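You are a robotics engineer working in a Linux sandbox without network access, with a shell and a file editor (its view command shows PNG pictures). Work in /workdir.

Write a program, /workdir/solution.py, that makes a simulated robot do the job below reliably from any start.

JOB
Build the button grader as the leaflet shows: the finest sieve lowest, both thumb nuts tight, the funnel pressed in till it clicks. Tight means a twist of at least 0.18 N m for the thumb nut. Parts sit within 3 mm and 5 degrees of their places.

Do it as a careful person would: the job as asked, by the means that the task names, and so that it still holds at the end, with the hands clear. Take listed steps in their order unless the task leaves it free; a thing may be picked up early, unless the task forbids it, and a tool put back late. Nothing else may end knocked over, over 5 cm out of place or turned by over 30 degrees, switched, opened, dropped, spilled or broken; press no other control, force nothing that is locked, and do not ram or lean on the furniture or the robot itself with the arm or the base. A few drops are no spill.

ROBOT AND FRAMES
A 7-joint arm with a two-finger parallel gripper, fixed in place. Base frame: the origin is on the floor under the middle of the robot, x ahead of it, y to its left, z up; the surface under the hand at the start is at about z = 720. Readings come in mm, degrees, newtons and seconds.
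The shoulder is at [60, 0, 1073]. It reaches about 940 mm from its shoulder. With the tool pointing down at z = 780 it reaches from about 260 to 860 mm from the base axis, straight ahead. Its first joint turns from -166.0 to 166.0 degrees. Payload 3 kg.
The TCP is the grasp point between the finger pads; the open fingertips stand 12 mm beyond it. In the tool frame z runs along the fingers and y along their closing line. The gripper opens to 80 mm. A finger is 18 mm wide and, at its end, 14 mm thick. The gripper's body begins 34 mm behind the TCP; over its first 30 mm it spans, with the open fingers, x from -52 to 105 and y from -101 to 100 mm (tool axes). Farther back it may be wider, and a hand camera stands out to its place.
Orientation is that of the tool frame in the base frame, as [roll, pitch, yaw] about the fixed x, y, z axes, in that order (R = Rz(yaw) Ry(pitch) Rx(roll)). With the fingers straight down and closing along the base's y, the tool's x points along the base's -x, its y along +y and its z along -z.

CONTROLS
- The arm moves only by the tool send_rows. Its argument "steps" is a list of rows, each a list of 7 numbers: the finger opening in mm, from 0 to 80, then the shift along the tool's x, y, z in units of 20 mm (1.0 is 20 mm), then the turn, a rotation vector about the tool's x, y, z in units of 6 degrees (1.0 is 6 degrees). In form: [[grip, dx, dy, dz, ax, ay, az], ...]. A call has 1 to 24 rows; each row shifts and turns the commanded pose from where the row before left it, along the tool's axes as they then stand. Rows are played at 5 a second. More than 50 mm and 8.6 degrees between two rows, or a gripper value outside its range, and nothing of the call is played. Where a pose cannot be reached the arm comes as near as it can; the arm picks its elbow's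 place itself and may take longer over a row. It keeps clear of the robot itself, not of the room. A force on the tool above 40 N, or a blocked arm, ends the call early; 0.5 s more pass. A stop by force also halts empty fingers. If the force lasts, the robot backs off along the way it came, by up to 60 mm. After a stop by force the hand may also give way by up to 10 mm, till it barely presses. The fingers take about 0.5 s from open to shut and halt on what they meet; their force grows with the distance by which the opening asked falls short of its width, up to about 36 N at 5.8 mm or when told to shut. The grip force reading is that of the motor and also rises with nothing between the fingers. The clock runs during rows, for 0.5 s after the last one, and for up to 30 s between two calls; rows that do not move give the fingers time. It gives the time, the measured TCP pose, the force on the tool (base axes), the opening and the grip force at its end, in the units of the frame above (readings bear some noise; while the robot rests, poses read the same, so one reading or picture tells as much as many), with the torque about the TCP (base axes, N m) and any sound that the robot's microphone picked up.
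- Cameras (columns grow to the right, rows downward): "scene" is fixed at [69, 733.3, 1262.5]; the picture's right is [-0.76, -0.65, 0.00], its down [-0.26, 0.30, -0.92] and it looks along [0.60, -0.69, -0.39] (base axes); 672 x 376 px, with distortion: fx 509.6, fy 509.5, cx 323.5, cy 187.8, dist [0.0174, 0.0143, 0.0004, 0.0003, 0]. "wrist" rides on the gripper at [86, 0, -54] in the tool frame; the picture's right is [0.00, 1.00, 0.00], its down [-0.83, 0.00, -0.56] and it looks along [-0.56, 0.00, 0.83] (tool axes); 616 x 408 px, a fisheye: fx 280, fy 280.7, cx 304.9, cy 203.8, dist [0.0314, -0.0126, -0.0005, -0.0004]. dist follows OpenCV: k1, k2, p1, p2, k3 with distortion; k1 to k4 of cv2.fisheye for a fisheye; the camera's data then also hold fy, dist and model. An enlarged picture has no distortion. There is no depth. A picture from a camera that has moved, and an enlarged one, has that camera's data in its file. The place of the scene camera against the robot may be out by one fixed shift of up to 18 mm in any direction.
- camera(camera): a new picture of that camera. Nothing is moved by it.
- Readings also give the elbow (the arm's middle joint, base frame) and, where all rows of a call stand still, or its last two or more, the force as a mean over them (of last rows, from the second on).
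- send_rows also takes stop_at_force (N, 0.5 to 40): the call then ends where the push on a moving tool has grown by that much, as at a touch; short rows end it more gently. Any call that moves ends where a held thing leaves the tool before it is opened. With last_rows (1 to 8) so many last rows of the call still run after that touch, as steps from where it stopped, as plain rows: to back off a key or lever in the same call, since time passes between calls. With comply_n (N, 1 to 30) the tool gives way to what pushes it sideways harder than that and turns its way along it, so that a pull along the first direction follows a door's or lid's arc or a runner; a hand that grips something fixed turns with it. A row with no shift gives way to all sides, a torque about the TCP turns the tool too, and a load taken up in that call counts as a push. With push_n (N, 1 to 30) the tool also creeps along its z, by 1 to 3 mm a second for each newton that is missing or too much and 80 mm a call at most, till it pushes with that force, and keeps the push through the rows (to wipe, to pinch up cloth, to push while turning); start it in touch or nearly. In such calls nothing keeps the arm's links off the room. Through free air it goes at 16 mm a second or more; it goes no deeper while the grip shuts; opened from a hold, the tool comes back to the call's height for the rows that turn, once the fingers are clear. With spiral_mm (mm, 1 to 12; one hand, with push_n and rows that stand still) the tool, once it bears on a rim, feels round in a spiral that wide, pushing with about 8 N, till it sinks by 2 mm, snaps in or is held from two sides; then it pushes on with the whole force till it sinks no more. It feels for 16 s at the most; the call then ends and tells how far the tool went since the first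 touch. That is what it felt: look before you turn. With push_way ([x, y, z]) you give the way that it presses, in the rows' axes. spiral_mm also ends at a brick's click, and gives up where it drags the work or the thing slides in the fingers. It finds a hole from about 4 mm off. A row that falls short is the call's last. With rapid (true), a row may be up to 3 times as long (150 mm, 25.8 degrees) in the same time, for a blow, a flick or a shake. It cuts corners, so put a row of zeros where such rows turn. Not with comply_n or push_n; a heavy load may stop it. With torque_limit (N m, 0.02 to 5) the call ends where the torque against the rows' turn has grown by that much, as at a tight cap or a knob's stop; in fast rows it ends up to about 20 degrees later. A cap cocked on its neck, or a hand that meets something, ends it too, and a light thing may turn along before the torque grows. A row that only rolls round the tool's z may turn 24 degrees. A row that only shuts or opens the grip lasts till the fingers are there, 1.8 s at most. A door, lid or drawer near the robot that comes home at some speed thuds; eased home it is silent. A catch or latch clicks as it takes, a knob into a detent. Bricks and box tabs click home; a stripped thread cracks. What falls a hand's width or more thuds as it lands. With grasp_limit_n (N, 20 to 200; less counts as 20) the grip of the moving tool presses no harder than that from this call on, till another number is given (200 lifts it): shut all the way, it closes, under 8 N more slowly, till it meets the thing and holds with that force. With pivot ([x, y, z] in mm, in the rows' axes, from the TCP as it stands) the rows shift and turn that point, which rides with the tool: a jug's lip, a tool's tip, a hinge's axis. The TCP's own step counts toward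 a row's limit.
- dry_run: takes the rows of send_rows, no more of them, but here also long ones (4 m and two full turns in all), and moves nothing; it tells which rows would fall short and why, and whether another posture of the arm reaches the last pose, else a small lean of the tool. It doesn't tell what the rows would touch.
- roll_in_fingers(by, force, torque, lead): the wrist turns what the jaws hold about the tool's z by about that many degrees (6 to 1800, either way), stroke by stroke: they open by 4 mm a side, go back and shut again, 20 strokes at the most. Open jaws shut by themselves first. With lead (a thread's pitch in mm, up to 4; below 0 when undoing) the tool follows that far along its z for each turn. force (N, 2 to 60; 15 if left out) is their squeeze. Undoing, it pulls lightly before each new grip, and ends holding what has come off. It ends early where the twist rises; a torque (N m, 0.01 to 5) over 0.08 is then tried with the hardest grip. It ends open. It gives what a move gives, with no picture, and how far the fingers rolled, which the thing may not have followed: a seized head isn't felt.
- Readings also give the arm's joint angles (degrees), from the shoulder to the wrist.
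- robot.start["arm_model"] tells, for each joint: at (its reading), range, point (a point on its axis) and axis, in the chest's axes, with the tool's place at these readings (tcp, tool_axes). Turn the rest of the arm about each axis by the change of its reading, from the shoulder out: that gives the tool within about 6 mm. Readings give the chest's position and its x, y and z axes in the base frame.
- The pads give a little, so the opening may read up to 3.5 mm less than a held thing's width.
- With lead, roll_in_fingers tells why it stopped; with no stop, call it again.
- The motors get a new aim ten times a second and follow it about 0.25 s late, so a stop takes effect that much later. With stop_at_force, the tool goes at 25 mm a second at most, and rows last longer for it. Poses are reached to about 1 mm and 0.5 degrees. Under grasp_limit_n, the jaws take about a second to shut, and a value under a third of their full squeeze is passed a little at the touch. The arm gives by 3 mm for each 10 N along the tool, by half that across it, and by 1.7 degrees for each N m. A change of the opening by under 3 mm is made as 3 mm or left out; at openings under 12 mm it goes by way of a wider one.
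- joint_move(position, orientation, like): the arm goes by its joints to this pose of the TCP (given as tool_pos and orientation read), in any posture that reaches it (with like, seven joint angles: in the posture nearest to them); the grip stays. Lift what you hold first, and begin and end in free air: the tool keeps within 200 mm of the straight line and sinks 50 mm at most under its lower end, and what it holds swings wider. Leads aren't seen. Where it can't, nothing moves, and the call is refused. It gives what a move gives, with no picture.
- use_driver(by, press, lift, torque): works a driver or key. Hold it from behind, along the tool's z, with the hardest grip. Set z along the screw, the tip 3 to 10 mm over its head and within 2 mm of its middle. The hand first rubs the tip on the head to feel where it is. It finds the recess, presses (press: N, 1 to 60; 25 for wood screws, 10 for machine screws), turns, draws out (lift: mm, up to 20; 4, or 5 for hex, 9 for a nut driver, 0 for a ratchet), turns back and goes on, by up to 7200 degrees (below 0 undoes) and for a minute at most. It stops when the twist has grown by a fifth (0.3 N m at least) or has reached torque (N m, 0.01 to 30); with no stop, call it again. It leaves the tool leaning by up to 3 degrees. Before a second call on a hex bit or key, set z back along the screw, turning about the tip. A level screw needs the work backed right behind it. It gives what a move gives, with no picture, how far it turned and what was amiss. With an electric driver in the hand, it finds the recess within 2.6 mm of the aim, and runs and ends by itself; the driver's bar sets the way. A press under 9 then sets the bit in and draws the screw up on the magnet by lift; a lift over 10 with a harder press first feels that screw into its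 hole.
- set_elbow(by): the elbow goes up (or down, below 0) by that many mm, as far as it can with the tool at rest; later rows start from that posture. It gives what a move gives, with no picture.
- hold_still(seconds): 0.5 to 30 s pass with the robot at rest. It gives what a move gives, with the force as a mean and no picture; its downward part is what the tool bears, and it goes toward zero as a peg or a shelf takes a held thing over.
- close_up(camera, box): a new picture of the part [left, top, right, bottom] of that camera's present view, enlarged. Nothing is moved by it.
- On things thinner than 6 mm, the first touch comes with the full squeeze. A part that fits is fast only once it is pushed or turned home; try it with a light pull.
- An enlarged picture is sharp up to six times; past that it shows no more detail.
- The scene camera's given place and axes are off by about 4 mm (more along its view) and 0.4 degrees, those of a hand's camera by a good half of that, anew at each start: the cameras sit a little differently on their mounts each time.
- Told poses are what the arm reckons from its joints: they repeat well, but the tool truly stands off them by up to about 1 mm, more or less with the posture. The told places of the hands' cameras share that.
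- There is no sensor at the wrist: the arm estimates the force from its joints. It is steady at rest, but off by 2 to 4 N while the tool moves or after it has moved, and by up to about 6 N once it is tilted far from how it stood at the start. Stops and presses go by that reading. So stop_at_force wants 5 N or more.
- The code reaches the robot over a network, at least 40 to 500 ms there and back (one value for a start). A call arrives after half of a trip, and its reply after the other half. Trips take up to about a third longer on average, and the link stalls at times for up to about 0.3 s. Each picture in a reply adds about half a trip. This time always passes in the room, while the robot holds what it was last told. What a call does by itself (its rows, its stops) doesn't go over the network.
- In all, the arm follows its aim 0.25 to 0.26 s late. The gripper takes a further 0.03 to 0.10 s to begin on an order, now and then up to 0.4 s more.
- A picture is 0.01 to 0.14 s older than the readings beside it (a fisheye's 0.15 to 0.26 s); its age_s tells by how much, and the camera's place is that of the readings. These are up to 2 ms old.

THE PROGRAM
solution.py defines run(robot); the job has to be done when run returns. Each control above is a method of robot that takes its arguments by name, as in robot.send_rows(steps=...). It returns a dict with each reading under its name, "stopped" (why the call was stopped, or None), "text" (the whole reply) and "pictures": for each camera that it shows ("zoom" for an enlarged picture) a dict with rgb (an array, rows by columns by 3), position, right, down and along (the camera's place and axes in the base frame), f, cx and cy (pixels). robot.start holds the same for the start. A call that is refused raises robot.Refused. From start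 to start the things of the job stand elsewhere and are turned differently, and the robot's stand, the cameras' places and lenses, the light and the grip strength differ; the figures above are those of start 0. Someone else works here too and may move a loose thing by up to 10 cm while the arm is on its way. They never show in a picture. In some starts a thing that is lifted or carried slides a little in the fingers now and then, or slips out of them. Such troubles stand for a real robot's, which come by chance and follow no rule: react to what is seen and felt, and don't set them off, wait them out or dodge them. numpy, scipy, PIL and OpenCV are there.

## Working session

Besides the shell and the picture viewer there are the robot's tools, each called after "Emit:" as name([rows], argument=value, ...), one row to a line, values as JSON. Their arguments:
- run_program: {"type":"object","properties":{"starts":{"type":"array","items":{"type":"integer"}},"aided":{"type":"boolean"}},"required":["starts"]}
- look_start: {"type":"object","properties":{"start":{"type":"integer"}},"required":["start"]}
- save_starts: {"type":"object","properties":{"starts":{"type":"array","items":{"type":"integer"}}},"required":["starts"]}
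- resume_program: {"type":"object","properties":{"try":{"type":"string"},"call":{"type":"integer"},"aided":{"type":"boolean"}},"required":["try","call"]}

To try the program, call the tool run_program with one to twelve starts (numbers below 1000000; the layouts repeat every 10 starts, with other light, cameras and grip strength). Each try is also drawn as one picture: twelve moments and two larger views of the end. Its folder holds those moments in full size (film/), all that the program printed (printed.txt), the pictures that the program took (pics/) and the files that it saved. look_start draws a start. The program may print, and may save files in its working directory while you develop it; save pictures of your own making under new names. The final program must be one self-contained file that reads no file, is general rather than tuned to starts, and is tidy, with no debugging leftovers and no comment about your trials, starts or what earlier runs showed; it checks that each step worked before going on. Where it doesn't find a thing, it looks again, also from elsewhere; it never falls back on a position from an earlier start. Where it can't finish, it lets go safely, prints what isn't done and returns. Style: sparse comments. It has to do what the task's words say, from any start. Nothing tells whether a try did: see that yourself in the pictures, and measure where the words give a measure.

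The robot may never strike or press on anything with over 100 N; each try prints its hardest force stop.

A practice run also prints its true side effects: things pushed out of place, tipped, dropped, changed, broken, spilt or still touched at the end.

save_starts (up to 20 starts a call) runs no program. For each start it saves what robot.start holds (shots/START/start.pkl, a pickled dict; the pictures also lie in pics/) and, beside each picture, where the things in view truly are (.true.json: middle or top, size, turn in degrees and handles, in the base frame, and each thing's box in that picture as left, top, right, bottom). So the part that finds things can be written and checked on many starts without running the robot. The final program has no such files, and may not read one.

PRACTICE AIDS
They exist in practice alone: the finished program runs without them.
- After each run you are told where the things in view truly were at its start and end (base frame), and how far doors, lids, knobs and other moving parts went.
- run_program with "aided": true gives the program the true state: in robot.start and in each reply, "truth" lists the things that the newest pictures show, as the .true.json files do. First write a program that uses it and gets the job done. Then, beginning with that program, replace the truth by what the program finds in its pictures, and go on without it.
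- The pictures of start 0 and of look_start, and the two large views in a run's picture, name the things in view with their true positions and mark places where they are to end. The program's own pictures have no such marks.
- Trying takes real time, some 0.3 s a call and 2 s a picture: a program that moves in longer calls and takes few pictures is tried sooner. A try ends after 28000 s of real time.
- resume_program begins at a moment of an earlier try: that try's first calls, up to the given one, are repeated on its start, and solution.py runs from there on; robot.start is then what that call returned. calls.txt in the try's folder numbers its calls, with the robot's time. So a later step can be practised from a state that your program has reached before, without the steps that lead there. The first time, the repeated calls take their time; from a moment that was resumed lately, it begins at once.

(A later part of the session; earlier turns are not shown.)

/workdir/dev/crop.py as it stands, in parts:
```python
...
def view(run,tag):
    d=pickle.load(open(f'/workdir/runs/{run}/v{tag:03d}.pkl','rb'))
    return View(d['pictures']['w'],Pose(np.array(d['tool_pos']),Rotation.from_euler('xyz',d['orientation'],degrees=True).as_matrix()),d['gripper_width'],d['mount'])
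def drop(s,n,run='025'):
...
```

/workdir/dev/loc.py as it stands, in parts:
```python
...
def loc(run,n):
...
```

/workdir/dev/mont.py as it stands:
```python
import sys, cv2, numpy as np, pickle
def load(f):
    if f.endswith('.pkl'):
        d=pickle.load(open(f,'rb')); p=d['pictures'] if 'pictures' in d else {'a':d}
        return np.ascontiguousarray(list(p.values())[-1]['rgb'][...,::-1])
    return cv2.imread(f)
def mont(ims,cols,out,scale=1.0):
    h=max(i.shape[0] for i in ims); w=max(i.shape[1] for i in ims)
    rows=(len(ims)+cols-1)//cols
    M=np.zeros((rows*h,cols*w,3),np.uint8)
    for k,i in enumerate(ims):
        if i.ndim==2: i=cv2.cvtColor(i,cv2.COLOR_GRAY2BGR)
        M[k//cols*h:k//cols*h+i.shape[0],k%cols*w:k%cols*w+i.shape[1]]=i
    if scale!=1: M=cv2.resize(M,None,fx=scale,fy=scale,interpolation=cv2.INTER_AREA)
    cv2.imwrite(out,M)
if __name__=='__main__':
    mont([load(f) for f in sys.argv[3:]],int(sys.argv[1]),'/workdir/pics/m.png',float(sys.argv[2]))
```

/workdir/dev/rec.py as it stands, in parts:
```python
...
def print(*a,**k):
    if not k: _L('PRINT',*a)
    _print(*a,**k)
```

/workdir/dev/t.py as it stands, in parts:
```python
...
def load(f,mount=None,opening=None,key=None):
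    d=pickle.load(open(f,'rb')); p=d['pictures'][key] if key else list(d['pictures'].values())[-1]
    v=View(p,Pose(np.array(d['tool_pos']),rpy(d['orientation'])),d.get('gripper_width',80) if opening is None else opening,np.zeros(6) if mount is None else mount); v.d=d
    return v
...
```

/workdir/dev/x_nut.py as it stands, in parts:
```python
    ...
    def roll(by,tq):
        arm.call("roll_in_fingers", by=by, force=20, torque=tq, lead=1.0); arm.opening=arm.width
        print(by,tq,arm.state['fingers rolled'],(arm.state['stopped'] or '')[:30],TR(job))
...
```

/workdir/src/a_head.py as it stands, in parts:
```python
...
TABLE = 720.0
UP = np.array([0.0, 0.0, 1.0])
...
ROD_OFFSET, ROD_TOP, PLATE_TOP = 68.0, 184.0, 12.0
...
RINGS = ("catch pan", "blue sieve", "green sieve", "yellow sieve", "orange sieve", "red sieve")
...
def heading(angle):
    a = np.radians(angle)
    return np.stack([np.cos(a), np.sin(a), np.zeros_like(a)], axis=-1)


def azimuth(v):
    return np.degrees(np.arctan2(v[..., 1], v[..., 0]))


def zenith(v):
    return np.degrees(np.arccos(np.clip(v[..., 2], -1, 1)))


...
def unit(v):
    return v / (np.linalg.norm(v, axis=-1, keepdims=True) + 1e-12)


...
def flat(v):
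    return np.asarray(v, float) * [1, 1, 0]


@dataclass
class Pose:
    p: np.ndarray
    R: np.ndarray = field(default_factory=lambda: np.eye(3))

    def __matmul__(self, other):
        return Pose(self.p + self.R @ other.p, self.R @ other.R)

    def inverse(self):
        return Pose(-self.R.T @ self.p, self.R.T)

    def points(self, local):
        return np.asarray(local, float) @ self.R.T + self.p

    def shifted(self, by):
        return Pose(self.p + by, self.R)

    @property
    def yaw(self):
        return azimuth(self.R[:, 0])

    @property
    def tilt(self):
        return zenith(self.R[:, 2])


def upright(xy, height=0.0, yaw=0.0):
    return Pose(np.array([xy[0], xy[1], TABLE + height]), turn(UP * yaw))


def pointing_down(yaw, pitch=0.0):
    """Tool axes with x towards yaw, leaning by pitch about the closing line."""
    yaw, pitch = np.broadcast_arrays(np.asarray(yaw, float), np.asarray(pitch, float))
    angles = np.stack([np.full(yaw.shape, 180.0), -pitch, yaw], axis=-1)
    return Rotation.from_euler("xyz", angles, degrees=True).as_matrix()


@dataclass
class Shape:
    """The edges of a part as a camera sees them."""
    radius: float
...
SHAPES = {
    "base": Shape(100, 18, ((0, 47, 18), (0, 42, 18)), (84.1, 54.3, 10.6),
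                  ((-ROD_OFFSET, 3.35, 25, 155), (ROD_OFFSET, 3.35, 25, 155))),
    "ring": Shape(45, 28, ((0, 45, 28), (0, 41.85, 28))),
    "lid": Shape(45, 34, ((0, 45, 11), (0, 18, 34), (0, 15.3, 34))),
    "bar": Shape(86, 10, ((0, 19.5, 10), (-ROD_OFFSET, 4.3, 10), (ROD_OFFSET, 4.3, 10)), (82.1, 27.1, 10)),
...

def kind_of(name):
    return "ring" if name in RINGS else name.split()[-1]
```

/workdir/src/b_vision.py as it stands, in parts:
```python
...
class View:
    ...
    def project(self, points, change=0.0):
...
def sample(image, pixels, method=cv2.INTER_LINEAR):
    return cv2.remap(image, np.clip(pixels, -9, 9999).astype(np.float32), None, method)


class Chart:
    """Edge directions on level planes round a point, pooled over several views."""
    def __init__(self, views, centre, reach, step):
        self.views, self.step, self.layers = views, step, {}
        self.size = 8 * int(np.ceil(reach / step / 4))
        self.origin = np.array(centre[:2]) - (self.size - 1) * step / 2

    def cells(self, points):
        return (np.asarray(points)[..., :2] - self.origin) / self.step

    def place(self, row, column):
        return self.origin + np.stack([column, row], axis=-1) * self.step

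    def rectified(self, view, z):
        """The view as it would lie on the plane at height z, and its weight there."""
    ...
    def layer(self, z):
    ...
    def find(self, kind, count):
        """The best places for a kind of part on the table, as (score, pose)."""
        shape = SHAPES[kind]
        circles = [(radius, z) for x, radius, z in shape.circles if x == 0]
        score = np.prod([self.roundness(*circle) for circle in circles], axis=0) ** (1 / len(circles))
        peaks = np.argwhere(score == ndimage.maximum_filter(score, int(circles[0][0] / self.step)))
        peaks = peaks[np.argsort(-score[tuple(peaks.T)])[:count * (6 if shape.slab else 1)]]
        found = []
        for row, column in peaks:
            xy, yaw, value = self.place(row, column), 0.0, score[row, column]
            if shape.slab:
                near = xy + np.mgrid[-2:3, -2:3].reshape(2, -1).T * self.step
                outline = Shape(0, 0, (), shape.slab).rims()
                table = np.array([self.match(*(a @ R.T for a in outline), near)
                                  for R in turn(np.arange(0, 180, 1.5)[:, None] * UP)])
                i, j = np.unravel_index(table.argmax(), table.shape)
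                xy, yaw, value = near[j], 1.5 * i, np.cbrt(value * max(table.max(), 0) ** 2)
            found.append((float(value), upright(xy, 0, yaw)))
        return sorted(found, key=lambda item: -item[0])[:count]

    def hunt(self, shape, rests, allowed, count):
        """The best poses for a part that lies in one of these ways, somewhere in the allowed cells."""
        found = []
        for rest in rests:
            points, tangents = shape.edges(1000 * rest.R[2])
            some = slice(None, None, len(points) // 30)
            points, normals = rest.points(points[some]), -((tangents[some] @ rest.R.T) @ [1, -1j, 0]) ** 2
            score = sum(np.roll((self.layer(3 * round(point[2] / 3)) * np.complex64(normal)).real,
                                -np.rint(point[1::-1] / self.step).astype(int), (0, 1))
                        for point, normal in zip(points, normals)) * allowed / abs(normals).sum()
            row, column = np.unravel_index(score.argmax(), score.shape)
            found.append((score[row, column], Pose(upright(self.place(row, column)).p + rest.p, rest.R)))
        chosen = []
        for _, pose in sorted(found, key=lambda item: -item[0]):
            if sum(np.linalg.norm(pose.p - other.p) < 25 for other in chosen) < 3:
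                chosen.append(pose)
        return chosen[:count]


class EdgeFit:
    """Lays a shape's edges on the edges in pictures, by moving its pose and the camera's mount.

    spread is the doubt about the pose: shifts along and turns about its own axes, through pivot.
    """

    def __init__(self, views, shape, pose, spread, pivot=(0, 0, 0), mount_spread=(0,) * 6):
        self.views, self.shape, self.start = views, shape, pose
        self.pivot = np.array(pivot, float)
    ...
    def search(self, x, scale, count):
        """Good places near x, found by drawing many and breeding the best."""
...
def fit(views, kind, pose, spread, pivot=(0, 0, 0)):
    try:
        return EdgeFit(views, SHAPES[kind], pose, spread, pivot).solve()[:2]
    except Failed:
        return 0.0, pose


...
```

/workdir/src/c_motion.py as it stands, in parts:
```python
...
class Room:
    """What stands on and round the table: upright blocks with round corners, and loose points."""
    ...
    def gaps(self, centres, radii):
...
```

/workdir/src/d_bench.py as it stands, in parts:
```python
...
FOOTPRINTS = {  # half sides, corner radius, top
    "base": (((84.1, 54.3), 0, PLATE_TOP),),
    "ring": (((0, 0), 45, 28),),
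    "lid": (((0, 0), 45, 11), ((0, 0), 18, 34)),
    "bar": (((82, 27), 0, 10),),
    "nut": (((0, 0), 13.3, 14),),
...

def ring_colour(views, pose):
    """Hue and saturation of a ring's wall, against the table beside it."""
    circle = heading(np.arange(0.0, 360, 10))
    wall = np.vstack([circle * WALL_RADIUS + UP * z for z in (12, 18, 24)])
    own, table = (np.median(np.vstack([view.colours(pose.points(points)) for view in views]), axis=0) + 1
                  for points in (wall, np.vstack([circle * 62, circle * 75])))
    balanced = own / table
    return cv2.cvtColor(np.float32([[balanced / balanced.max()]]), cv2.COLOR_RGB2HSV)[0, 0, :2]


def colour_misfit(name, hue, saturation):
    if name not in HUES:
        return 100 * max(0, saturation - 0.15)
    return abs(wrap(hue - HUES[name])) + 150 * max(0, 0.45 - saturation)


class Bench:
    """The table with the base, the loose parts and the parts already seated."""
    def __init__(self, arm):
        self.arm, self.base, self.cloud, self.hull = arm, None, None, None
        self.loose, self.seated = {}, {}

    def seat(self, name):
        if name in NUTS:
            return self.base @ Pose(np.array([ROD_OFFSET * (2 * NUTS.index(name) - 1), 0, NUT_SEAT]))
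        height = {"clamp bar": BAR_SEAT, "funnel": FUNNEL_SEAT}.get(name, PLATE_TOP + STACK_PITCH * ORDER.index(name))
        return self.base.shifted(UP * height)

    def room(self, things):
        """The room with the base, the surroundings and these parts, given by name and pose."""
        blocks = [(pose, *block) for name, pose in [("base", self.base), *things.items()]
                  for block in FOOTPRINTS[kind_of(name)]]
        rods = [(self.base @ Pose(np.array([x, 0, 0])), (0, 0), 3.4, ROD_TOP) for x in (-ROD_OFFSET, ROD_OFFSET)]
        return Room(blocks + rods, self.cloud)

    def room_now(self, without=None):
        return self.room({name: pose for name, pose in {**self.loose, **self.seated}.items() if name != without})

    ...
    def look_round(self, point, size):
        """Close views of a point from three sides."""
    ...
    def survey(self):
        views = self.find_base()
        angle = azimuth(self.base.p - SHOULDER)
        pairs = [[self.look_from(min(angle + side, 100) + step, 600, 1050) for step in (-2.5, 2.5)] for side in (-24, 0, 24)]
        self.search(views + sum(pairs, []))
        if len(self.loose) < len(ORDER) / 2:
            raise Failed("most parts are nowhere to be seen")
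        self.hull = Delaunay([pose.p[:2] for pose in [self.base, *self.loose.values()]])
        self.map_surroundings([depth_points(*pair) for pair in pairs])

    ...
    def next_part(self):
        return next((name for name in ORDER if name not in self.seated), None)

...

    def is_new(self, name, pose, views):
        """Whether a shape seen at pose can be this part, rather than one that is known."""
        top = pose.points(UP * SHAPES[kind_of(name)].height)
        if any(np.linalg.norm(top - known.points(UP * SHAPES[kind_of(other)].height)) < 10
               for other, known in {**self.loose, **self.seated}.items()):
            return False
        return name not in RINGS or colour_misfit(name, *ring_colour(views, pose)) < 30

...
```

View /workdir/pics/m1.png

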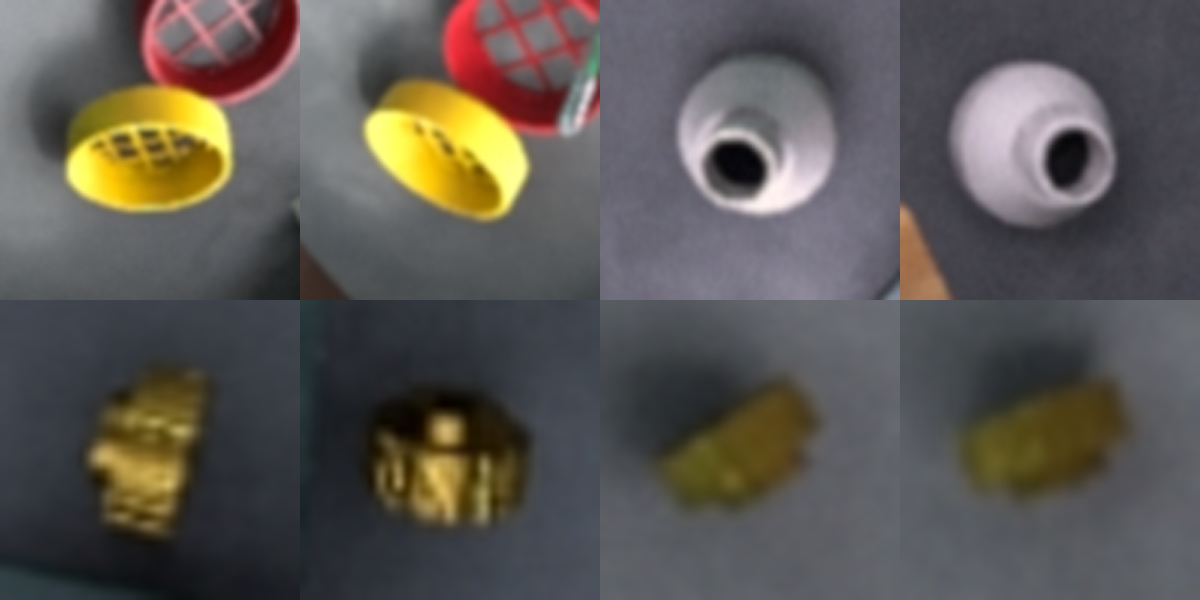

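View /workdir/pics/m.png

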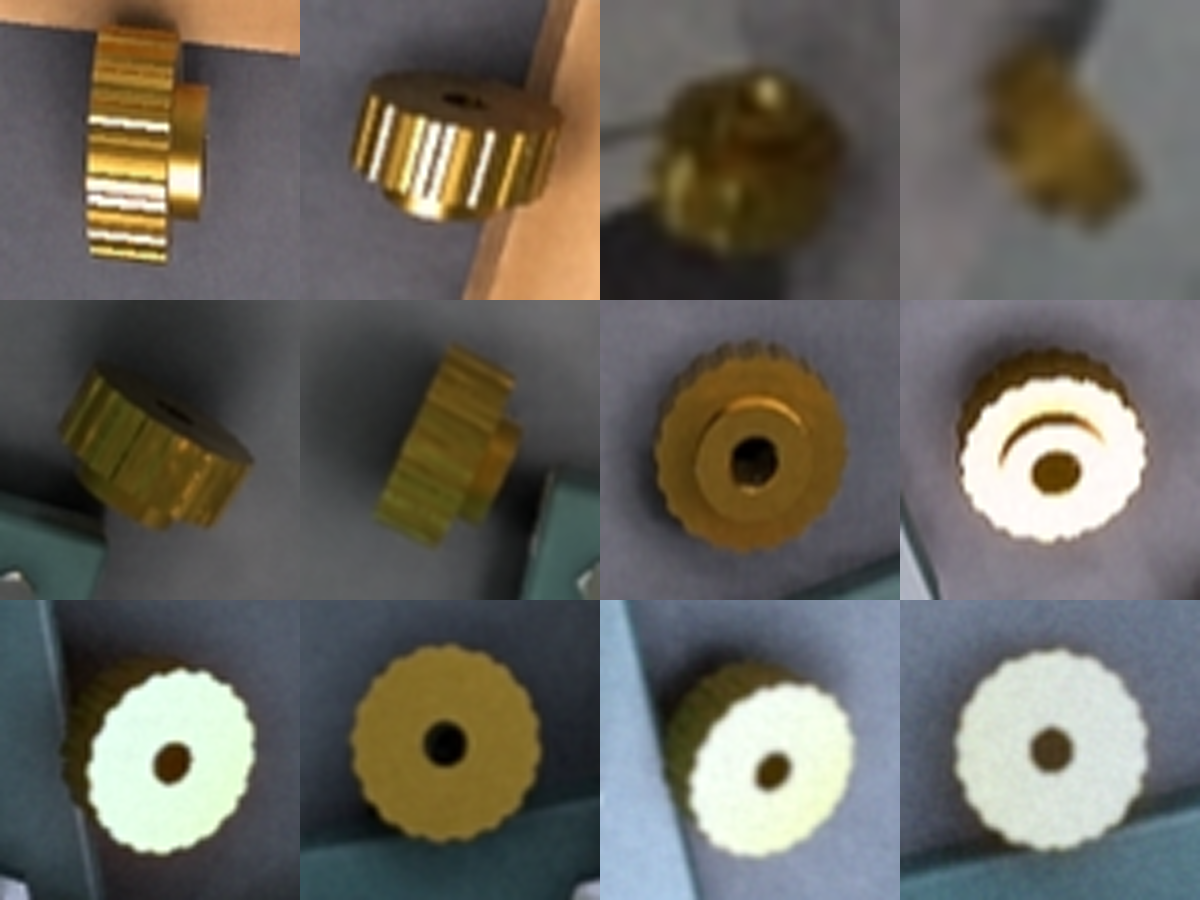

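```bash
cd /workdir && cat > dev/t14.py <<'EOF'
import sys,time; sys.path.insert(0,'/workdir/dev')
from loc import *
from multiprocessing import Pool
cv2.setNumThreads(1)
def first(run):
    V=[]
    for t in range(40):
        v=view(run,t)
        if v.fisheye is not None: V.append(v)
        if sum(abs(x.tool.p[2]-1050)<5 for x in V)>=6: break
    for v in V: v.mount=V[-1].mount
    return V
def case(a):
    if a[0]=='loc': d=loc(a[1],a[2]); run=a[1]
    else:
        d=drop(a[1],a[2]); run=f'025_start{a[1]}'; b=Bench(None); b.base=Pose(*d['base']); b.loose={a:Pose(*p) for a,p in d['loose'].items()}; b.seated={a:Pose(*p) for a,p in d['seated'].items()}
        b.cloud=None if d['cloud'] is None else cKDTree(d['cloud']); d['bench']=b
    d['bench'].loose.pop(d['name'],None); d['run']=run
    return d
def outlines(chart):
    return np.max([abs(chart.layer(z)) for z in (4,14,24)],axis=0)
def novelty(d):
    b=d['bench']; V=[v for v in d['V'] if v.fisheye is not None]; kind=kind_of(d['name'])
    old=Chart(first(d['run']),b.base.p,520,1.5); new=Chart(V,b.base.p,520,1.5)
    xy=new.place(*np.indices((new.size,)*2)); P=np.dstack([xy,np.full(xy.shape[:2],TABLE)])
    start={n:Pose(*p) for n,p in pickle.load(open(f"/workdir/runs/{d['run']}/snap_catch.pkl",'rb'))['loose'].items()}
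    blocks=lambda things:Room([(pose,*bl) for n,pose in things.items() for bl in FOOTPRINTS[kind_of(n)]])
    before=cv2.dilate(outlines(old)*(blocks(start).gaps(P,0)>14),np.ones((5,5)))
    seen=np.minimum(sum(new.rectified(v,14)[1] for v in new.views),sum(old.rectified(v,14)[1] for v in old.views))
    N=np.maximum(outlines(new)-1.5*before-0.3,0)*(blocks({**b.loose,**b.seated}).gaps(P,0)>7)*np.minimum(seen,1)
    return new,N,ndimage.gaussian_filter(N,min(SHAPES[kind].radius,40)*0.6/1.5)
def one(a):
    d=case(a); t=d['t']
    if t is None or (t['tilt']<2 and t['centre'][2]<742 and t['foot_top_z'][0]<722) or t['centre'][2]>800: return None
    t0=time.time(); ch,N,S=novelty(d); r=SHAPES[kind_of(d['name'])].radius
    pk=np.argwhere(S==ndimage.maximum_filter(S,45)); pk=pk[np.argsort(-S[tuple(pk.T)])][:30]
    e=np.array([np.linalg.norm(ch.place(*p)-t['centre'][:2]) for p in pk]); ok=np.flatnonzero(e<0.7*r+12)
    im=cv2.cvtColor(np.uint8(np.clip(N*500,0,255)),cv2.COLOR_GRAY2BGR); cv2.circle(im,tuple(int(x) for x in ch.cells(np.array(t['centre']))),int(r/1.5+12),(0,0,255),1)
    return f"{str(a):28s}{d['name']:17s} tilt {t['tilt']:3.0f} rank {ok[:1]} err {e[ok[:1]]} S {S[tuple(pk[ok[:1]].T)]*100} top {S[tuple(pk[:3].T)]*100} {time.time()-t0:.0f}s",cv2.resize(im,(400,400),interpolation=cv2.INTER_AREA)
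A=[('loc','026_start61',0),('loc','026_start64',9),('loc','026_start62',4),('loc','026_start65',5),('loc','026_start63',2),('loc','026_start63',4),('loc','026_start63',7),('loc','026_start60',7)]
B=[('drop',*map(int,re.findall(r'start(\d+)/snap_drop(\d+)',f)[0])) for f in sorted(glob.glob('/workdir/runs/025_start*/snap_drop*.pkl'))]
if __name__=='__main__':
    with Pool(2) as P: R=[r for r in P.map(one,A+B,1) if r]
    for r in R: print(r[0])
    mont([r[1] for r in R[:9]],3,'/workdir/pics/m.png')
EOF
python dev/t14.py
```

```text
('loc', '026_start61', 0)   yellow sieve      tilt  22 rank [0] err [41.6] S [20.8] top [20.8  9.6  3.8] 10s
('loc', '026_start64', 9)   funnel            tilt 180 rank [0] err [23.7] S [6.2] top [6.2 0.7 0.6] 9s
('loc', '026_start62', 4)   second thumb nut  tilt  90 rank [4] err [12.7] S [6.7] top [10.5  8.7  7.5] 9s
('loc', '026_start65', 5)   second thumb nut  tilt  90 rank [1] err [6.7] S [9.1] top [11.5  9.1  4.1] 9s
('loc', '026_start63', 2)   funnel            tilt  64 rank [0] err [14.9] S [12.7] top [12.7  5.5  4.9] 10s
('loc', '026_start63', 4)   funnel            tilt  64 rank [0] err [10.4] S [13.5] top [13.5  5.2  4.9] 8s
('loc', '026_start63', 7)   funnel            tilt 180 rank [0] err [23.7] S [14.6] top [14.6  4.9  4.9] 10s
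('loc', '026_start60', 7)   funnel            tilt  64 rank [0] err [15.3] S [14.6] top [14.6  9.9  3.9] 9s
('drop', 40, 0)             first thumb nut   tilt 180 rank [1] err [5.6] S [27.] top [31.4 27.  25.6] 8s
('drop', 40, 2)             funnel            tilt 180 rank [0] err [16.3] S [20.6] top [20.6 17.3 15.7] 7s
('drop', 41, 0)             first thumb nut   tilt  90 rank [] err [] S [] top [11.6  7.3  6.8] 9s
('drop', 41, 4)             funnel            tilt 180 rank [0] err [16.4] S [28.2] top [28.2  4.6  3.6] 9s
('drop', 42, 0)             red sieve         tilt 180 rank [0] err [22.1] S [25.3] top [25.3  4.5  4. ] 9s
('drop', 42, 5)             first thumb nut   tilt  90 rank [2] err [6.7] S [16.4] top [39.  36.5 16.4] 9s
('drop', 42, 6)             second thumb nut  tilt  90 rank [2] err [6.4] S [20.6] top [37.4 32.2 20.6] 9s
('drop', 42, 7)             funnel            tilt  64 rank [1] err [20.2] S [14.6] top [32.7 14.6  5.1] 10s
('drop', 43, 1)             sieve lid         tilt 180 rank [1] err [16.4] S [3.1] top [5.5 3.1 2.2] 9s
('drop', 43, 2)             first thumb nut   tilt 180 rank [] err [] S [] top [38.6 37.5 30.4] 9s
('drop', 43, 3)             first thumb nut   tilt  90 rank [] err [] S [] top [41.  38.3 37.7] 9s
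('drop', 43, 4)             funnel            tilt  64 rank [3] err [23.6] S [8.4] top [29.3 21.6 19.2] 9s
('drop', 44, 1)             sieve lid         tilt   8 rank [0] err [17.8] S [18.1] top [18.1  3.8  3.4] 9s
('drop', 44, 2)             clamp bar         tilt 180 rank [] err [] S [] top [27.2  7.8  1.7] 8s
('drop', 44, 4)             first thumb nut   tilt 180 rank [] err [] S [] top [45.5 28.4 28.3] 7s
('drop', 44, 7)             funnel            tilt  64 rank [1] err [15.8] S [24.9] top [30.5 24.9 21.4] 9s
('drop', 45, 2)             clamp bar         tilt 174 rank [0] err [26.3] S [15.6] top [15.6  2.7  2.7] 9s
('drop', 45, 6)             second thumb nut  tilt  24 rank [] err [] S [] top [37.1 23.2 11.9] 9s
('drop', 45, 7)             funnel            tilt 180 rank [1] err [19.4] S [18.4] top [23.3 18.4 15.3] 9s
('drop', 46, 10)            funnel            tilt  72 rank [] err [] S [] top [44.6 37.1 26.2] 9s
('drop', 46, 2)             green sieve       tilt  16 rank [0] err [21.1] S [21.8] top [21.8  7.7  6. ] 8s
('drop', 46, 3)             yellow sieve      tilt  17 rank [1] err [35.8] S [13.4] top [18.5 13.4  7. ] 9s
('drop', 46, 4)             orange sieve      tilt 180 rank [0] err [13.3] S [33.8] top [33.8 28.1 13.8] 8s
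('drop', 46, 5)             red sieve         tilt  12 rank [] err [] S [] top [27.7 14.4  6.9] 7s
('drop', 46, 6)             sieve lid         tilt   2 rank [2] err [41.8] S [9.2] top [38.2 13.9  9.2] 9s
('drop', 46, 7)             first thumb nut   tilt   0 rank [7] err [13.8] S [8.3] top [53.2 50.5 38.6] 8s
('drop', 46, 8)             second thumb nut  tilt   0 rank [9] err [12.4] S [5.] top [53.4 49.1 45.7] 9s
('drop', 47, 4)             funnel            tilt 180 rank [0] err [12.9] S [27.3] top [27.3 12.9 10.9] 9s
('drop', 48, 1)             first thumb nut   tilt  24 rank [2] err [18.6] S [11.3] top [16.6 13.9 11.3] 8s
('drop', 48, 2)             second thumb nut  tilt  24 rank [5] err [9.8] S [6.2] top [29.2 27.6 15.8] 7s
('drop', 48, 4)             funnel            tilt  64 rank [0] err [21.2] S [13.1] top [13.1 11.6 10.7] 9s
('drop', 49, 0)             clamp bar         tilt   6 rank [0] err [20.9] S [19.5] top [19.5  3.   2.6] 7s
('drop', 49, 4)             second thumb nut  tilt  18 rank [3] err [17.4] S [12.9] top [29.5 25.3 18.5] 8s
('drop', 49, 5)             funnel            tilt  64 rank [0] err [24.5] S [18.8] top [18.8 17.9 13. ] 7s
('drop', 50, 2)             clamp bar         tilt  13 rank [0] err [71.2] S [16.4] top [16.4 13.7  9.9] 8s
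('drop', 50, 6)             second thumb nut  tilt  90 rank [] err [] S [] top [41.4 35.6 26.9] 7s
('drop', 50, 7)             funnel            tilt  64 rank [] err [] S [] top [19.5 15.  14.9] 7s
('drop', 53, 2)             funnel            tilt 180 rank [0] err [14.6] S [19.] top [19.  17.9 11.8] 10s
```

View /workdir/pics/m.png

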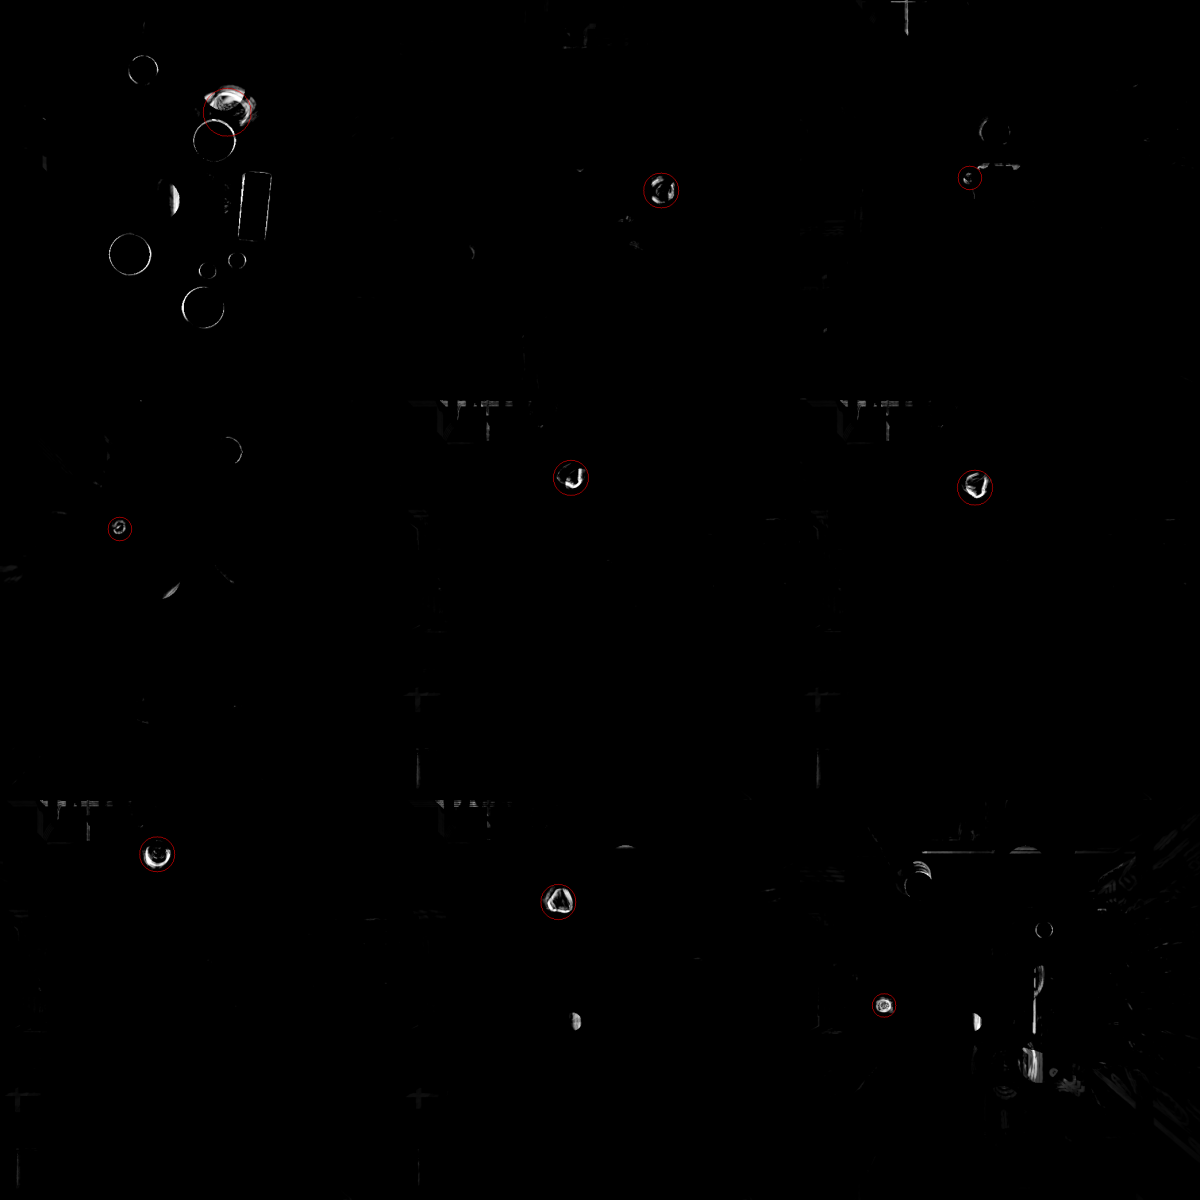

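```bash
cd /workdir && python dev/crop.py 42:7 43:4 48:4 49:5 45:7 47:4
```

```text
(no output)
```

View /workdir/pics/m.png

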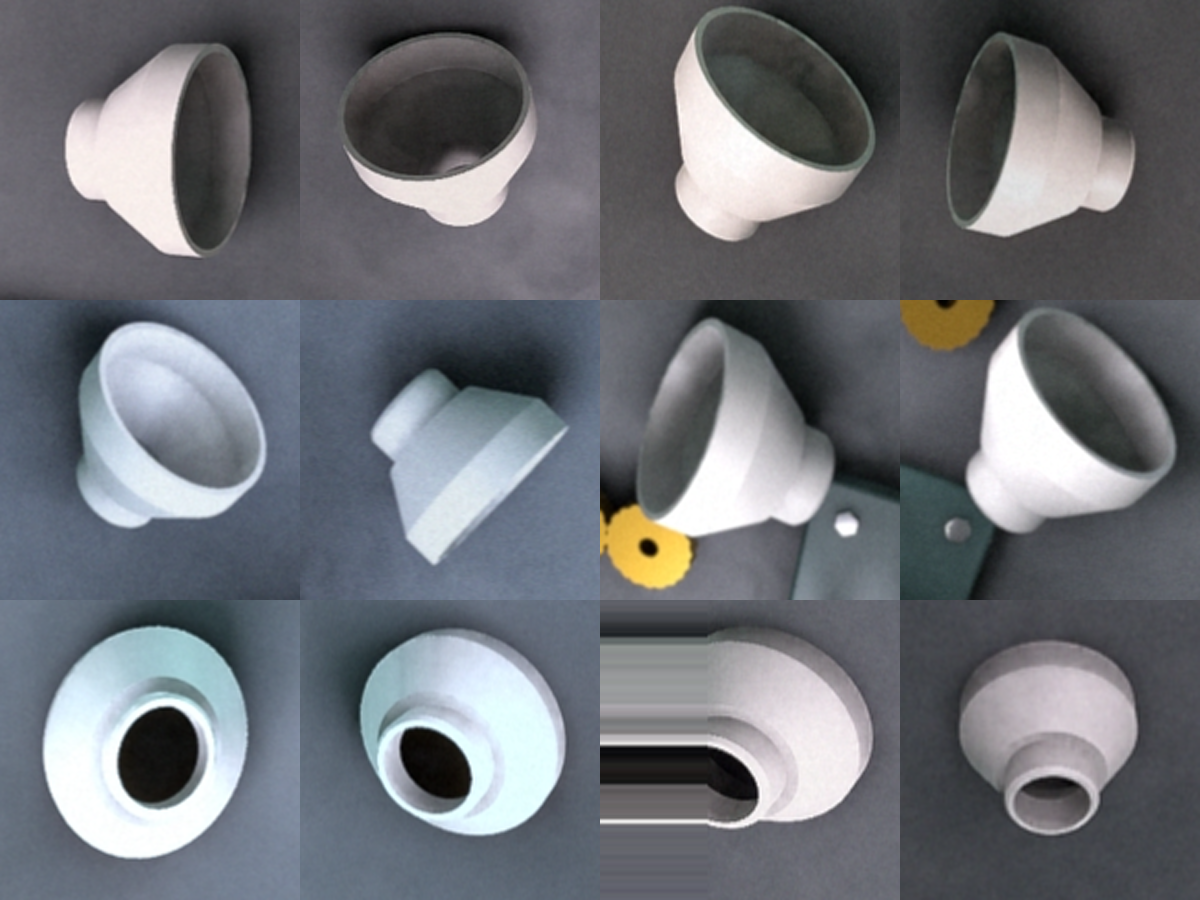

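```bash
cd /workdir && python - <<'EOF'
s=open('src/a_head.py').read()
i=s.index('@dataclass\nclass Shape:'); j=s.index('def kind_of')
s=s[:i]+'''@dataclass
class Shape:
    """The edges of a part as a camera sees them."""
    radius: float
    height: float
    circles: tuple          # x, radius, z
    slab: tuple = ()        # half length, half width, z
    rods: tuple = ()        # x, radius, lowest z, highest z
    profile: tuple = ()     # radius, z of a turned part's outside, for views from the side or from below
    bore: float = 0.0       # its radius at the underside
    toppled: tuple = ()     # the tilts at which it may come to rest

    def rims(self, circles=()):
        points, tangents = [], []
        for x, radius, z in (*self.circles, *circles):
            a = np.linspace(0, 360, int(np.clip(2.2 * radius, 16, 72)), endpoint=False)
            points.append(heading(a) * radius + [x, 0, z])
            tangents.append(heading(a + 90))
        if self.slab:
            for k in range(4):
                along, out = self.slab[k % 2], self.slab[1 - k % 2]
                s = np.linspace(4 - along, along - 4, int(along / 2.5))[:, None]
                points.append(heading(90.0 * k) * s + heading(90.0 * k + 90) * out + UP * self.slab[2])
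                tangents.append(heading(90.0 * k) + 0 * s)
        return np.vstack(points), np.vstack(tangents)

    def edges(self, eye):
        if not self.profile or zenith(unit(eye - UP * self.height)) < 68:
            lines = [silhouette(eye, (radius, low), (radius, high), x) for x, radius, low, high in self.rods]
            return tuple(np.vstack(a) for a in zip(self.rims(), *lines))
        lines = [silhouette(eye, a, b) for a, b in zip(self.profile, self.profile[1:]) if b[1] > a[1] + 1]
        rims = self.rims([(0, radius, z) for radius, z in ((self.bore, 0), *self.profile[:-1])])
        points, tangents = (np.vstack(a) for a in zip(rims, *lines))
        rays = points[:, None] + unit(eye - points)[:, None] * np.linspace(1, 2 * self.radius, 20)[:, None]
        outside = np.interp(rays[..., 2], *np.transpose(self.profile)[::-1], left=0, right=0)
        seen = (np.linalg.norm(rays[..., :2], axis=-1) > outside - 0.2).all(axis=1)
        return points[seen], tangents[seen]

    @cached_property
    def hull(self):
        points = self.rims([(0, radius, z) for radius, z in self.profile])[0]
        return points if self.profile else np.vstack([points, flat(points)])

    def resting(self, R, lift=0.0):
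        """The pose with these axes whose lowest point is at height lift."""
        return Pose(UP * (lift - (self.hull @ R[2]).min()), R)


def silhouette(eye, low, high, x=0.0):
    """Points and tangents of the two outlines of a cone between two pairs of radius and height."""
    centre, slope = np.array([x, 0.0, 0.0]), (high[0] - low[0]) / (high[1] - low[1])
    cosine = (low[0] + slope * (eye[2] - low[1])) / np.linalg.norm(flat(eye - centre))
    sides = heading(azimuth(eye - centre) + np.degrees(np.arccos(np.clip(cosine, -1, 1))) * np.array([-1, 1]))
    steps = np.linspace(low, high, int(np.clip((high[1] - low[1]) / 3, 4, 24)) * (abs(cosine) < 1))
    points = centre + sides[:, None] * steps[:, :1] + UP * steps[:, 1:]
    return points.reshape(-1, 3), np.repeat(unit(sides * slope + UP), len(steps), axis=0)


SHAPES = {
    "base": Shape(100, 18, ((0, 47, 18), (0, 42, 18)), (84.1, 54.3, 10.6),
                  ((-ROD_OFFSET, 3.35, 25, 155), (ROD_OFFSET, 3.35, 25, 155))),
    "ring": Shape(45, 28, ((0, 45, 28), (0, 41.85, 28))),
    "lid": Shape(45, 34, ((0, 45, 11), (0, 18, 34), (0, 15.3, 34))),
    "bar": Shape(86, 10, ((0, 19.5, 10), (-ROD_OFFSET, 4.3, 10), (ROD_OFFSET, 4.3, 10)), (82.1, 27.1, 10)),
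    "nut": Shape(13.5, 14, ((0, 13.2, 14), (0, 3.1, 14)), bore=3.1, toppled=(90, 180),
                 profile=((8, 0), (8, 4), (13.2, 4), (13.2, 14))),
    "funnel": Shape(29, 43, ((0, 29, 43), (0, 26.7, 43)), bore=12, toppled=(64, 180),
                    profile=((14.5, 0), (14.5, 12), (17, 12), (29, 34), (29, 43))),
}


'''+s[j:]
open('src/a_head.py','w').write(s)

s=open('src/b_vision.py').read()
i=s.index('    def hunt('); j=s.index('class EdgeFit')
s=s[:i]+'''    def outlines(self):
        """How clearly the views agree on an edge, at any height near the table."""
        return np.max([abs(self.layer(z)) for z in (4, 14, 24)], axis=0)

    def hunt(self, shape, rests, allowed):
        """Puts a part at its best place in the allowed cells for each way it may rest; the likeliest first."""
        found = []
        for rest in rests:
            points, tangents = shape.edges(1000 * rest.R[2])
            some = slice(None, None, max(1, len(points) // 30))
            points, normals = rest.points(points[some]), -((tangents[some] @ rest.R.T) @ [1, -1j, 0]) ** 2
            score = sum(np.roll((self.layer(2 * round(point[2] / 2)) * np.complex64(normal)).real,
                                -np.rint(point[1::-1] / self.step).astype(int), (0, 1))
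                        for point, normal in zip(points, normals)) * allowed / abs(normals).sum()
            cell = np.unravel_index(score.argmax(), score.shape)
            found.append((score[cell], Pose(self.floor[cell] + rest.p, rest.R)))
        return [pose for _, pose in sorted(found, key=lambda item: -item[0])]


'''+s[j:]
s=s.replace('''    def place(self, row, column):
        return self.origin + np.stack([column, row], axis=-1) * self.step

''','')
s=s.replace('''        self.origin = np.array(centre[:2]) - (self.size - 1) * step / 2
''','''        self.origin = np.array(centre[:2]) - (self.size - 1) * step / 2
        xy = self.origin + np.dstack(np.indices((self.size, self.size))[::-1]) * step
        self.floor = np.dstack([xy, np.full(xy.shape[:2], TABLE)])
''')
s=s.replace("self.place(row, column), 0.0","self.floor[row, column, :2], 0.0")
open('src/b_vision.py','w').write(s)

s=open('src/d_bench.py').read()
i=s.index('    def is_new(')
s=s[:i]+'''    def novelties(self, views, size):
        """Places on the table with outlines that are new since the survey and belong to no known part."""
        old, new = (Chart(some, self.base.p, 520, 1.5) for some in (self.first_views, views))
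        before = cv2.dilate(old.outlines() * (footprints(self.first_places).gaps(old.floor, 0) > 12), np.ones((5, 5)))
        seen = np.minimum(*(sum(chart.rectified(view, 14)[1] for view in chart.views) for chart in (old, new)))
        free = Room(self.room_now().blocks).gaps(new.floor, 0) > 12
        change = np.maximum(new.outlines() - 1.5 * before - 0.25, 0) * free * np.minimum(seen, 1)
        change = ndimage.gaussian_filter(change, min(size, 35) / 1.5)
        peaks = (change == ndimage.maximum_filter(change, 55)) & (change > 0.01)
        return new.floor[peaks][np.argsort(-change[peaks])]

    def suspects(self, name, views):
        """Places where a part that fell may lie."""
        if name in self.loose:
            yield self.loose.pop(name).p
        places = list(self.novelties(views, SHAPES[kind_of(name)].radius)[:4])
        yield from places[:1] + [self.seat(name).p] * (name == self.next_part()) + places[1:] + [self.base.p]

    def examine(self, name, place, views):
        """The pose of a part that lies in any way near a place; None where it isn't there."""
        kind, shape = kind_of(name), SHAPES[kind_of(name)]
        chart = Chart(views, place, shape.radius + 70, np.clip(shape.radius / 22, 0.8, 2.5))
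        known = [pose.points(UP * SHAPES[kind_of(other)].height) for other, pose in {**self.loose, **self.seated}.items()]
        known = cKDTree([self.base.p + UP * SHAPES["base"].height, *known])
        allowed = known.query(chart.floor + UP * (place[2] - TABLE + shape.height))[0] > 12
        random, guesses = np.random.default_rng(0), []
        for tilt in (0, *shape.toppled):
            angles = random.uniform(0, 360, (120 if tilt else int(40 * shape.radius), 3))
            angles[:, 1] = tilt or random.normal(0, 16, len(angles))
            rests = [shape.resting(R, place[2] - TABLE + max(0, random.uniform(-50, 30)))
                     for R in Rotation.from_euler("zyz", angles, degrees=True).as_matrix()]
            guesses += chart.hunt(shape, rests, allowed)[:4 if tilt else 8]
        fits = [fit(views, kind, guess, (2, 2, 2, 4, 4, 2 * (kind == "bar")), UP * shape.height) for guess in guesses]
        self.fits = fits
        for score, pose in sorted(fits, key=lambda item: -item[0]):
            if score > 0.45 and known.query(pose.points(UP * shape.height))[0] > 10:
                if name not in RINGS or colour_misfit(name, *ring_colour(views, pose)) < 30:
                    gap = pose.points(shape.hull)[:, 2].min() - TABLE
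                    return pose.shifted(-UP * gap * (gap < 3))
        return None

    def locate(self, name, views):
        for place in self.suspects(name, views):
            pose = self.examine(name, place, self.look_round(place + UP * 15, 2 * SHAPES[kind_of(name)].radius + 90))
            if pose is not None:
                return pose
        return None
'''
s=s.replace('''def ring_colour(''','''def footprints(things):
    return Room([(pose, *block) for name, pose in things.items() for block in FOOTPRINTS[kind_of(name)]])


def ring_colour(''')
s=s.replace('''        blocks = [(pose, *block) for name, pose in [("base", self.base), *things.items()]
                  for block in FOOTPRINTS[kind_of(name)]]
        rods = [(self.base @ Pose(np.array([x, 0, 0])), (0, 0), 3.4, ROD_TOP) for x in (-ROD_OFFSET, ROD_OFFSET)]
        return Room(blocks + rods, self.cloud)
''','''        rods = [(self.base @ Pose(np.array([x, 0, 0])), (0, 0), 3.4, ROD_TOP) for x in (-ROD_OFFSET, ROD_OFFSET)]
        return Room(footprints({"base": self.base, **things}).blocks + rods, self.cloud)
''')
s=s.replace('''        self.loose, self.seated = {}, {}
''','''        self.loose, self.seated, self.first_views, self.first_places = {}, {}, [], {}
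''')
s=s.replace('''        self.search(views + sum(pairs, []))
''','''        self.first_views = self.search(views + sum(pairs, []))
        self.first_places = dict(self.loose)
''')
open('src/d_bench.py','w').write(s)
EOF
cat > dev/t15.py <<'EOF'
import sys,time; sys.path.insert(0,'/workdir/dev')
from t14 import *
def one(a):
    d=case(a); t=d['t']; b=d['bench']
    if t is None or (t['tilt']<2 and t['centre'][2]<742 and t['foot_top_z'][0]<722): return None
    if len(sys.argv)>1 and kind_of(d['name']) not in sys.argv[1:]: return None
    t0=time.time(); sh=SHAPES[kind_of(d['name'])]; c=np.array(t['centre']); place=np.r_[c[:2]+[9,-12],TABLE]
    if c[2]>770: place=b.seat(b.next_part()).p
    nz=sum(sample(v.open,v.project(c)[None,None])[0,0]>.9 for v in d['V'] if v.fisheye is None)
    V=[v for v in d['V'] if sample(v.open,v.project(c)[None,None])[0,0]>.9]
    if not V: return None
    p=b.examine(d['name'],place,V); err=lambda p:np.linalg.norm(p.points(UP*sh.height/2)-c)
    F=sorted(b.fits,key=lambda f:-f[0]); good=[f[0] for f in F if err(f[1])<4 and abs(f[1].tilt-t['tilt'])<8]; bad=[f for f in F if f[0] not in good]
    return f"{d['name']:17s}{str(a[1:]):22s} tilt {t['tilt']:3.0f} z {c[2]:.0f} zooms {nz} -> {p and (p.points(UP*sh.height/2)-c)} tilt {p and round(p.tilt)} good {max(good,default=0):.2f} bad {bad and (round(bad[0][0],2),round(err(bad[0][1])),round(bad[0][1].tilt))} {time.time()-t0:.0f}s"
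if __name__=='__main__':
    with Pool(2) as P: R=[r for r in P.map(one,B,1) if r]
    for r in sorted(R): print(r)
EOF
time python dev/t15.py
```

```text
clamp bar        (44, 2)                tilt 180 z 725 zooms 3 -> [-0.1 -0.3  0.1] tilt 0 good 0.00 bad (0.85, 1, 0) 28s
clamp bar        (45, 2)                tilt 174 z 734 zooms 3 -> [-0.5 -1.3  0.3] tilt 6 good 0.00 bad (0.55, 1, 6) 45s
clamp bar        (49, 0)                tilt   6 z 731 zooms 3 -> [ 1.2 -0.7 -0.7] tilt 6 good 0.83 bad [] 44s
clamp bar        (50, 2)                tilt  13 z 731 zooms 3 -> [ 0.5 -0.7 -0.1] tilt 13 good 0.88 bad [] 37s
first thumb nut  (40, 0)                tilt 180 z 727 zooms 0 -> [ 0.3 -0.7  0.5] tilt 3 good 0.58 bad (0.59, 2, 3) 12s
first thumb nut  (41, 0)                tilt  90 z 733 zooms 0 -> [15.8 39.  -1.4] tilt 2 good 0.00 bad (0.55, 42, 2) 12s
first thumb nut  (42, 5)                tilt  90 z 733 zooms 3 -> [-0.2  0.1  0.2] tilt 90 good 0.63 bad (0.39, 97, 32) 17s
first thumb nut  (43, 2)                tilt 180 z 7 zooms 1 -> None tilt None good 0.00 bad (0.11, 728, 43) 10s
first thumb nut  (43, 3)                tilt  90 z 733 zooms 0 -> [ 0.7 -0.9  0.2] tilt 89 good 0.52 bad (0.47, 4, 91) 11s
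first thumb nut  (44, 4)                tilt 180 z 727 zooms 3 -> [-0.2  0.1  0.2] tilt 2 good 0.50 bad (0.57, 3, 2) 17s
first thumb nut  (46, 7)                tilt   0 z 738 zooms 3 -> [-0.7  0.3  0.6] tilt 3 good 0.84 bad (0.49, 5, 178) 18s
first thumb nut  (48, 1)                tilt  24 z 729 zooms 3 -> [0.  0.  0.5] tilt 22 good 0.58 bad (0.33, 4, 171) 13s
first thumb nut  (53, 1)                tilt   1 z 892 zooms 3 -> [-0.8  0.9  0.1] tilt 1 good 0.76 bad (0.39, 4, 179) 28s
funnel           (40, 2)                tilt 180 z 741 zooms 3 -> [-0.9 -0.3  1.5] tilt 178 good 0.60 bad (0.29, 32, 58) 39s
funnel           (41, 4)                tilt 180 z 741 zooms 1 -> [0.2 0.3 2.3] tilt 176 good 0.63 bad (0.46, 17, 44) 16s
funnel           (42, 7)                tilt  64 z 742 zooms 3 -> [0.  0.5 0.4] tilt 64 good 0.62 bad (0.26, 16, 27) 48s
funnel           (43, 4)                tilt  64 z 742 zooms 3 -> [-0.   0.1  0.5] tilt 64 good 0.62 bad (0.28, 20, 32) 40s
funnel           (44, 7)                tilt  64 z 742 zooms 1 -> [0.5 0.8 3.5] tilt 23 good 0.00 bad (0.5, 1, 23) 16s
funnel           (45, 7)                tilt 180 z 741 zooms 3 -> [-0.5  0.3  0.7] tilt 180 good 0.61 bad (0.29, 17, 9) 38s
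funnel           (46, 10)               tilt  72 z 750 zooms 3 -> None tilt None good 0.00 bad (0.36, 88, 69) 46s
funnel           (47, 4)                tilt 180 z 741 zooms 2 -> [-0.3 -0.4  1.7] tilt 178 good 0.62 bad (0.38, 8, 61) 11s
funnel           (48, 4)                tilt  64 z 742 zooms 3 -> [ 0.2 -0.2  0.5] tilt 64 good 0.60 bad (0.28, 18, 31) 49s
funnel           (49, 5)                tilt  64 z 742 zooms 3 -> [ 0.7 -0.7  0.3] tilt 64 good 0.53 bad (0.25, 5, 17) 35s
funnel           (50, 7)                tilt  64 z 742 zooms 3 -> [ 0.1 -0.9  0.6] tilt 63 good 0.61 bad (0.43, 6, 57) 55s
funnel           (53, 2)                tilt 180 z 741 zooms 3 -> [-1.4  1.7  0.7] tilt 180 good 0.58 bad (0.58, 4, 179) 32s
green sieve      (46, 2)                tilt  16 z 744 zooms 3 -> [-0.2 -0.2  1.9] tilt 16 good 0.89 bad [] 26s
orange sieve     (46, 4)                tilt 180 z 734 zooms 1 -> [-0.3 -0.6  0.6] tilt 1 good 0.00 bad (0.71, 5, 1) 14s
red sieve        (42, 0)                tilt 180 z 734 zooms 2 -> [-0.2  0.4  3.6] tilt 5 good 0.00 bad (0.56, 6, 5) 18s
red sieve        (46, 5)                tilt  12 z 778 zooms 3 -> [-0.2  0.9  0.6] tilt 12 good 0.80 bad [] 23s
second thumb nut (42, 6)                tilt  90 z 733 zooms 1 -> [-0.2 -3.9  0.2] tilt 90 good 0.52 bad (0.52, 2, 34) 13s
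second thumb nut (45, 6)                tilt  24 z 730 zooms 3 -> [ 0.1  0.3 -0.5] tilt 23 good 0.69 bad (0.39, 3, 167) 21s
second thumb nut (46, 8)                tilt   0 z 738 zooms 3 -> [-0.9  0.5  0.4] tilt 2 good 0.82 bad (0.48, 4, 178) 16s
second thumb nut (48, 2)                tilt  24 z 729 zooms 3 -> [ 0.3 -0.3  0.7] tilt 25 good 0.50 bad (0.28, 3, 177) 16s
second thumb nut (49, 4)                tilt  18 z 729 zooms 3 -> [ 0.8 -0.4  0.2] tilt 19 good 0.67 bad (0.38, 2, 173) 18s
second thumb nut (50, 6)                tilt  90 z 733 zooms 3 -> None tilt None good 0.37 bad (0.4, 85, 83) 16s
sieve lid        (43, 1)                tilt 180 z 737 zooms 3 -> None tilt None good 0.00 bad (0.31, 6, 10) 32s
sieve lid        (44, 1)                tilt   8 z 742 zooms 3 -> [-0.8 -0.3  0.8] tilt 8 good 0.69 bad [] 29s
sieve lid        (46, 6)                tilt   2 z 739 zooms 2 -> [-0.6  1.2 -1.2] tilt 1 good 0.54 bad [] 11s
sieve lid        (50, 0)                tilt 180 z 865 zooms 3 -> [ 0.5 -1.  16.7] tilt 0 good 0.00 bad (0.49, 17, 0) 30s
yellow sieve     (46, 3)                tilt  17 z 744 zooms 3 -> [-1.   0.8  2.4] tilt 17 good 0.79 bad [] 25s
real	8m59.414s
user	16m59.166s
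sys	0m37.257s
```

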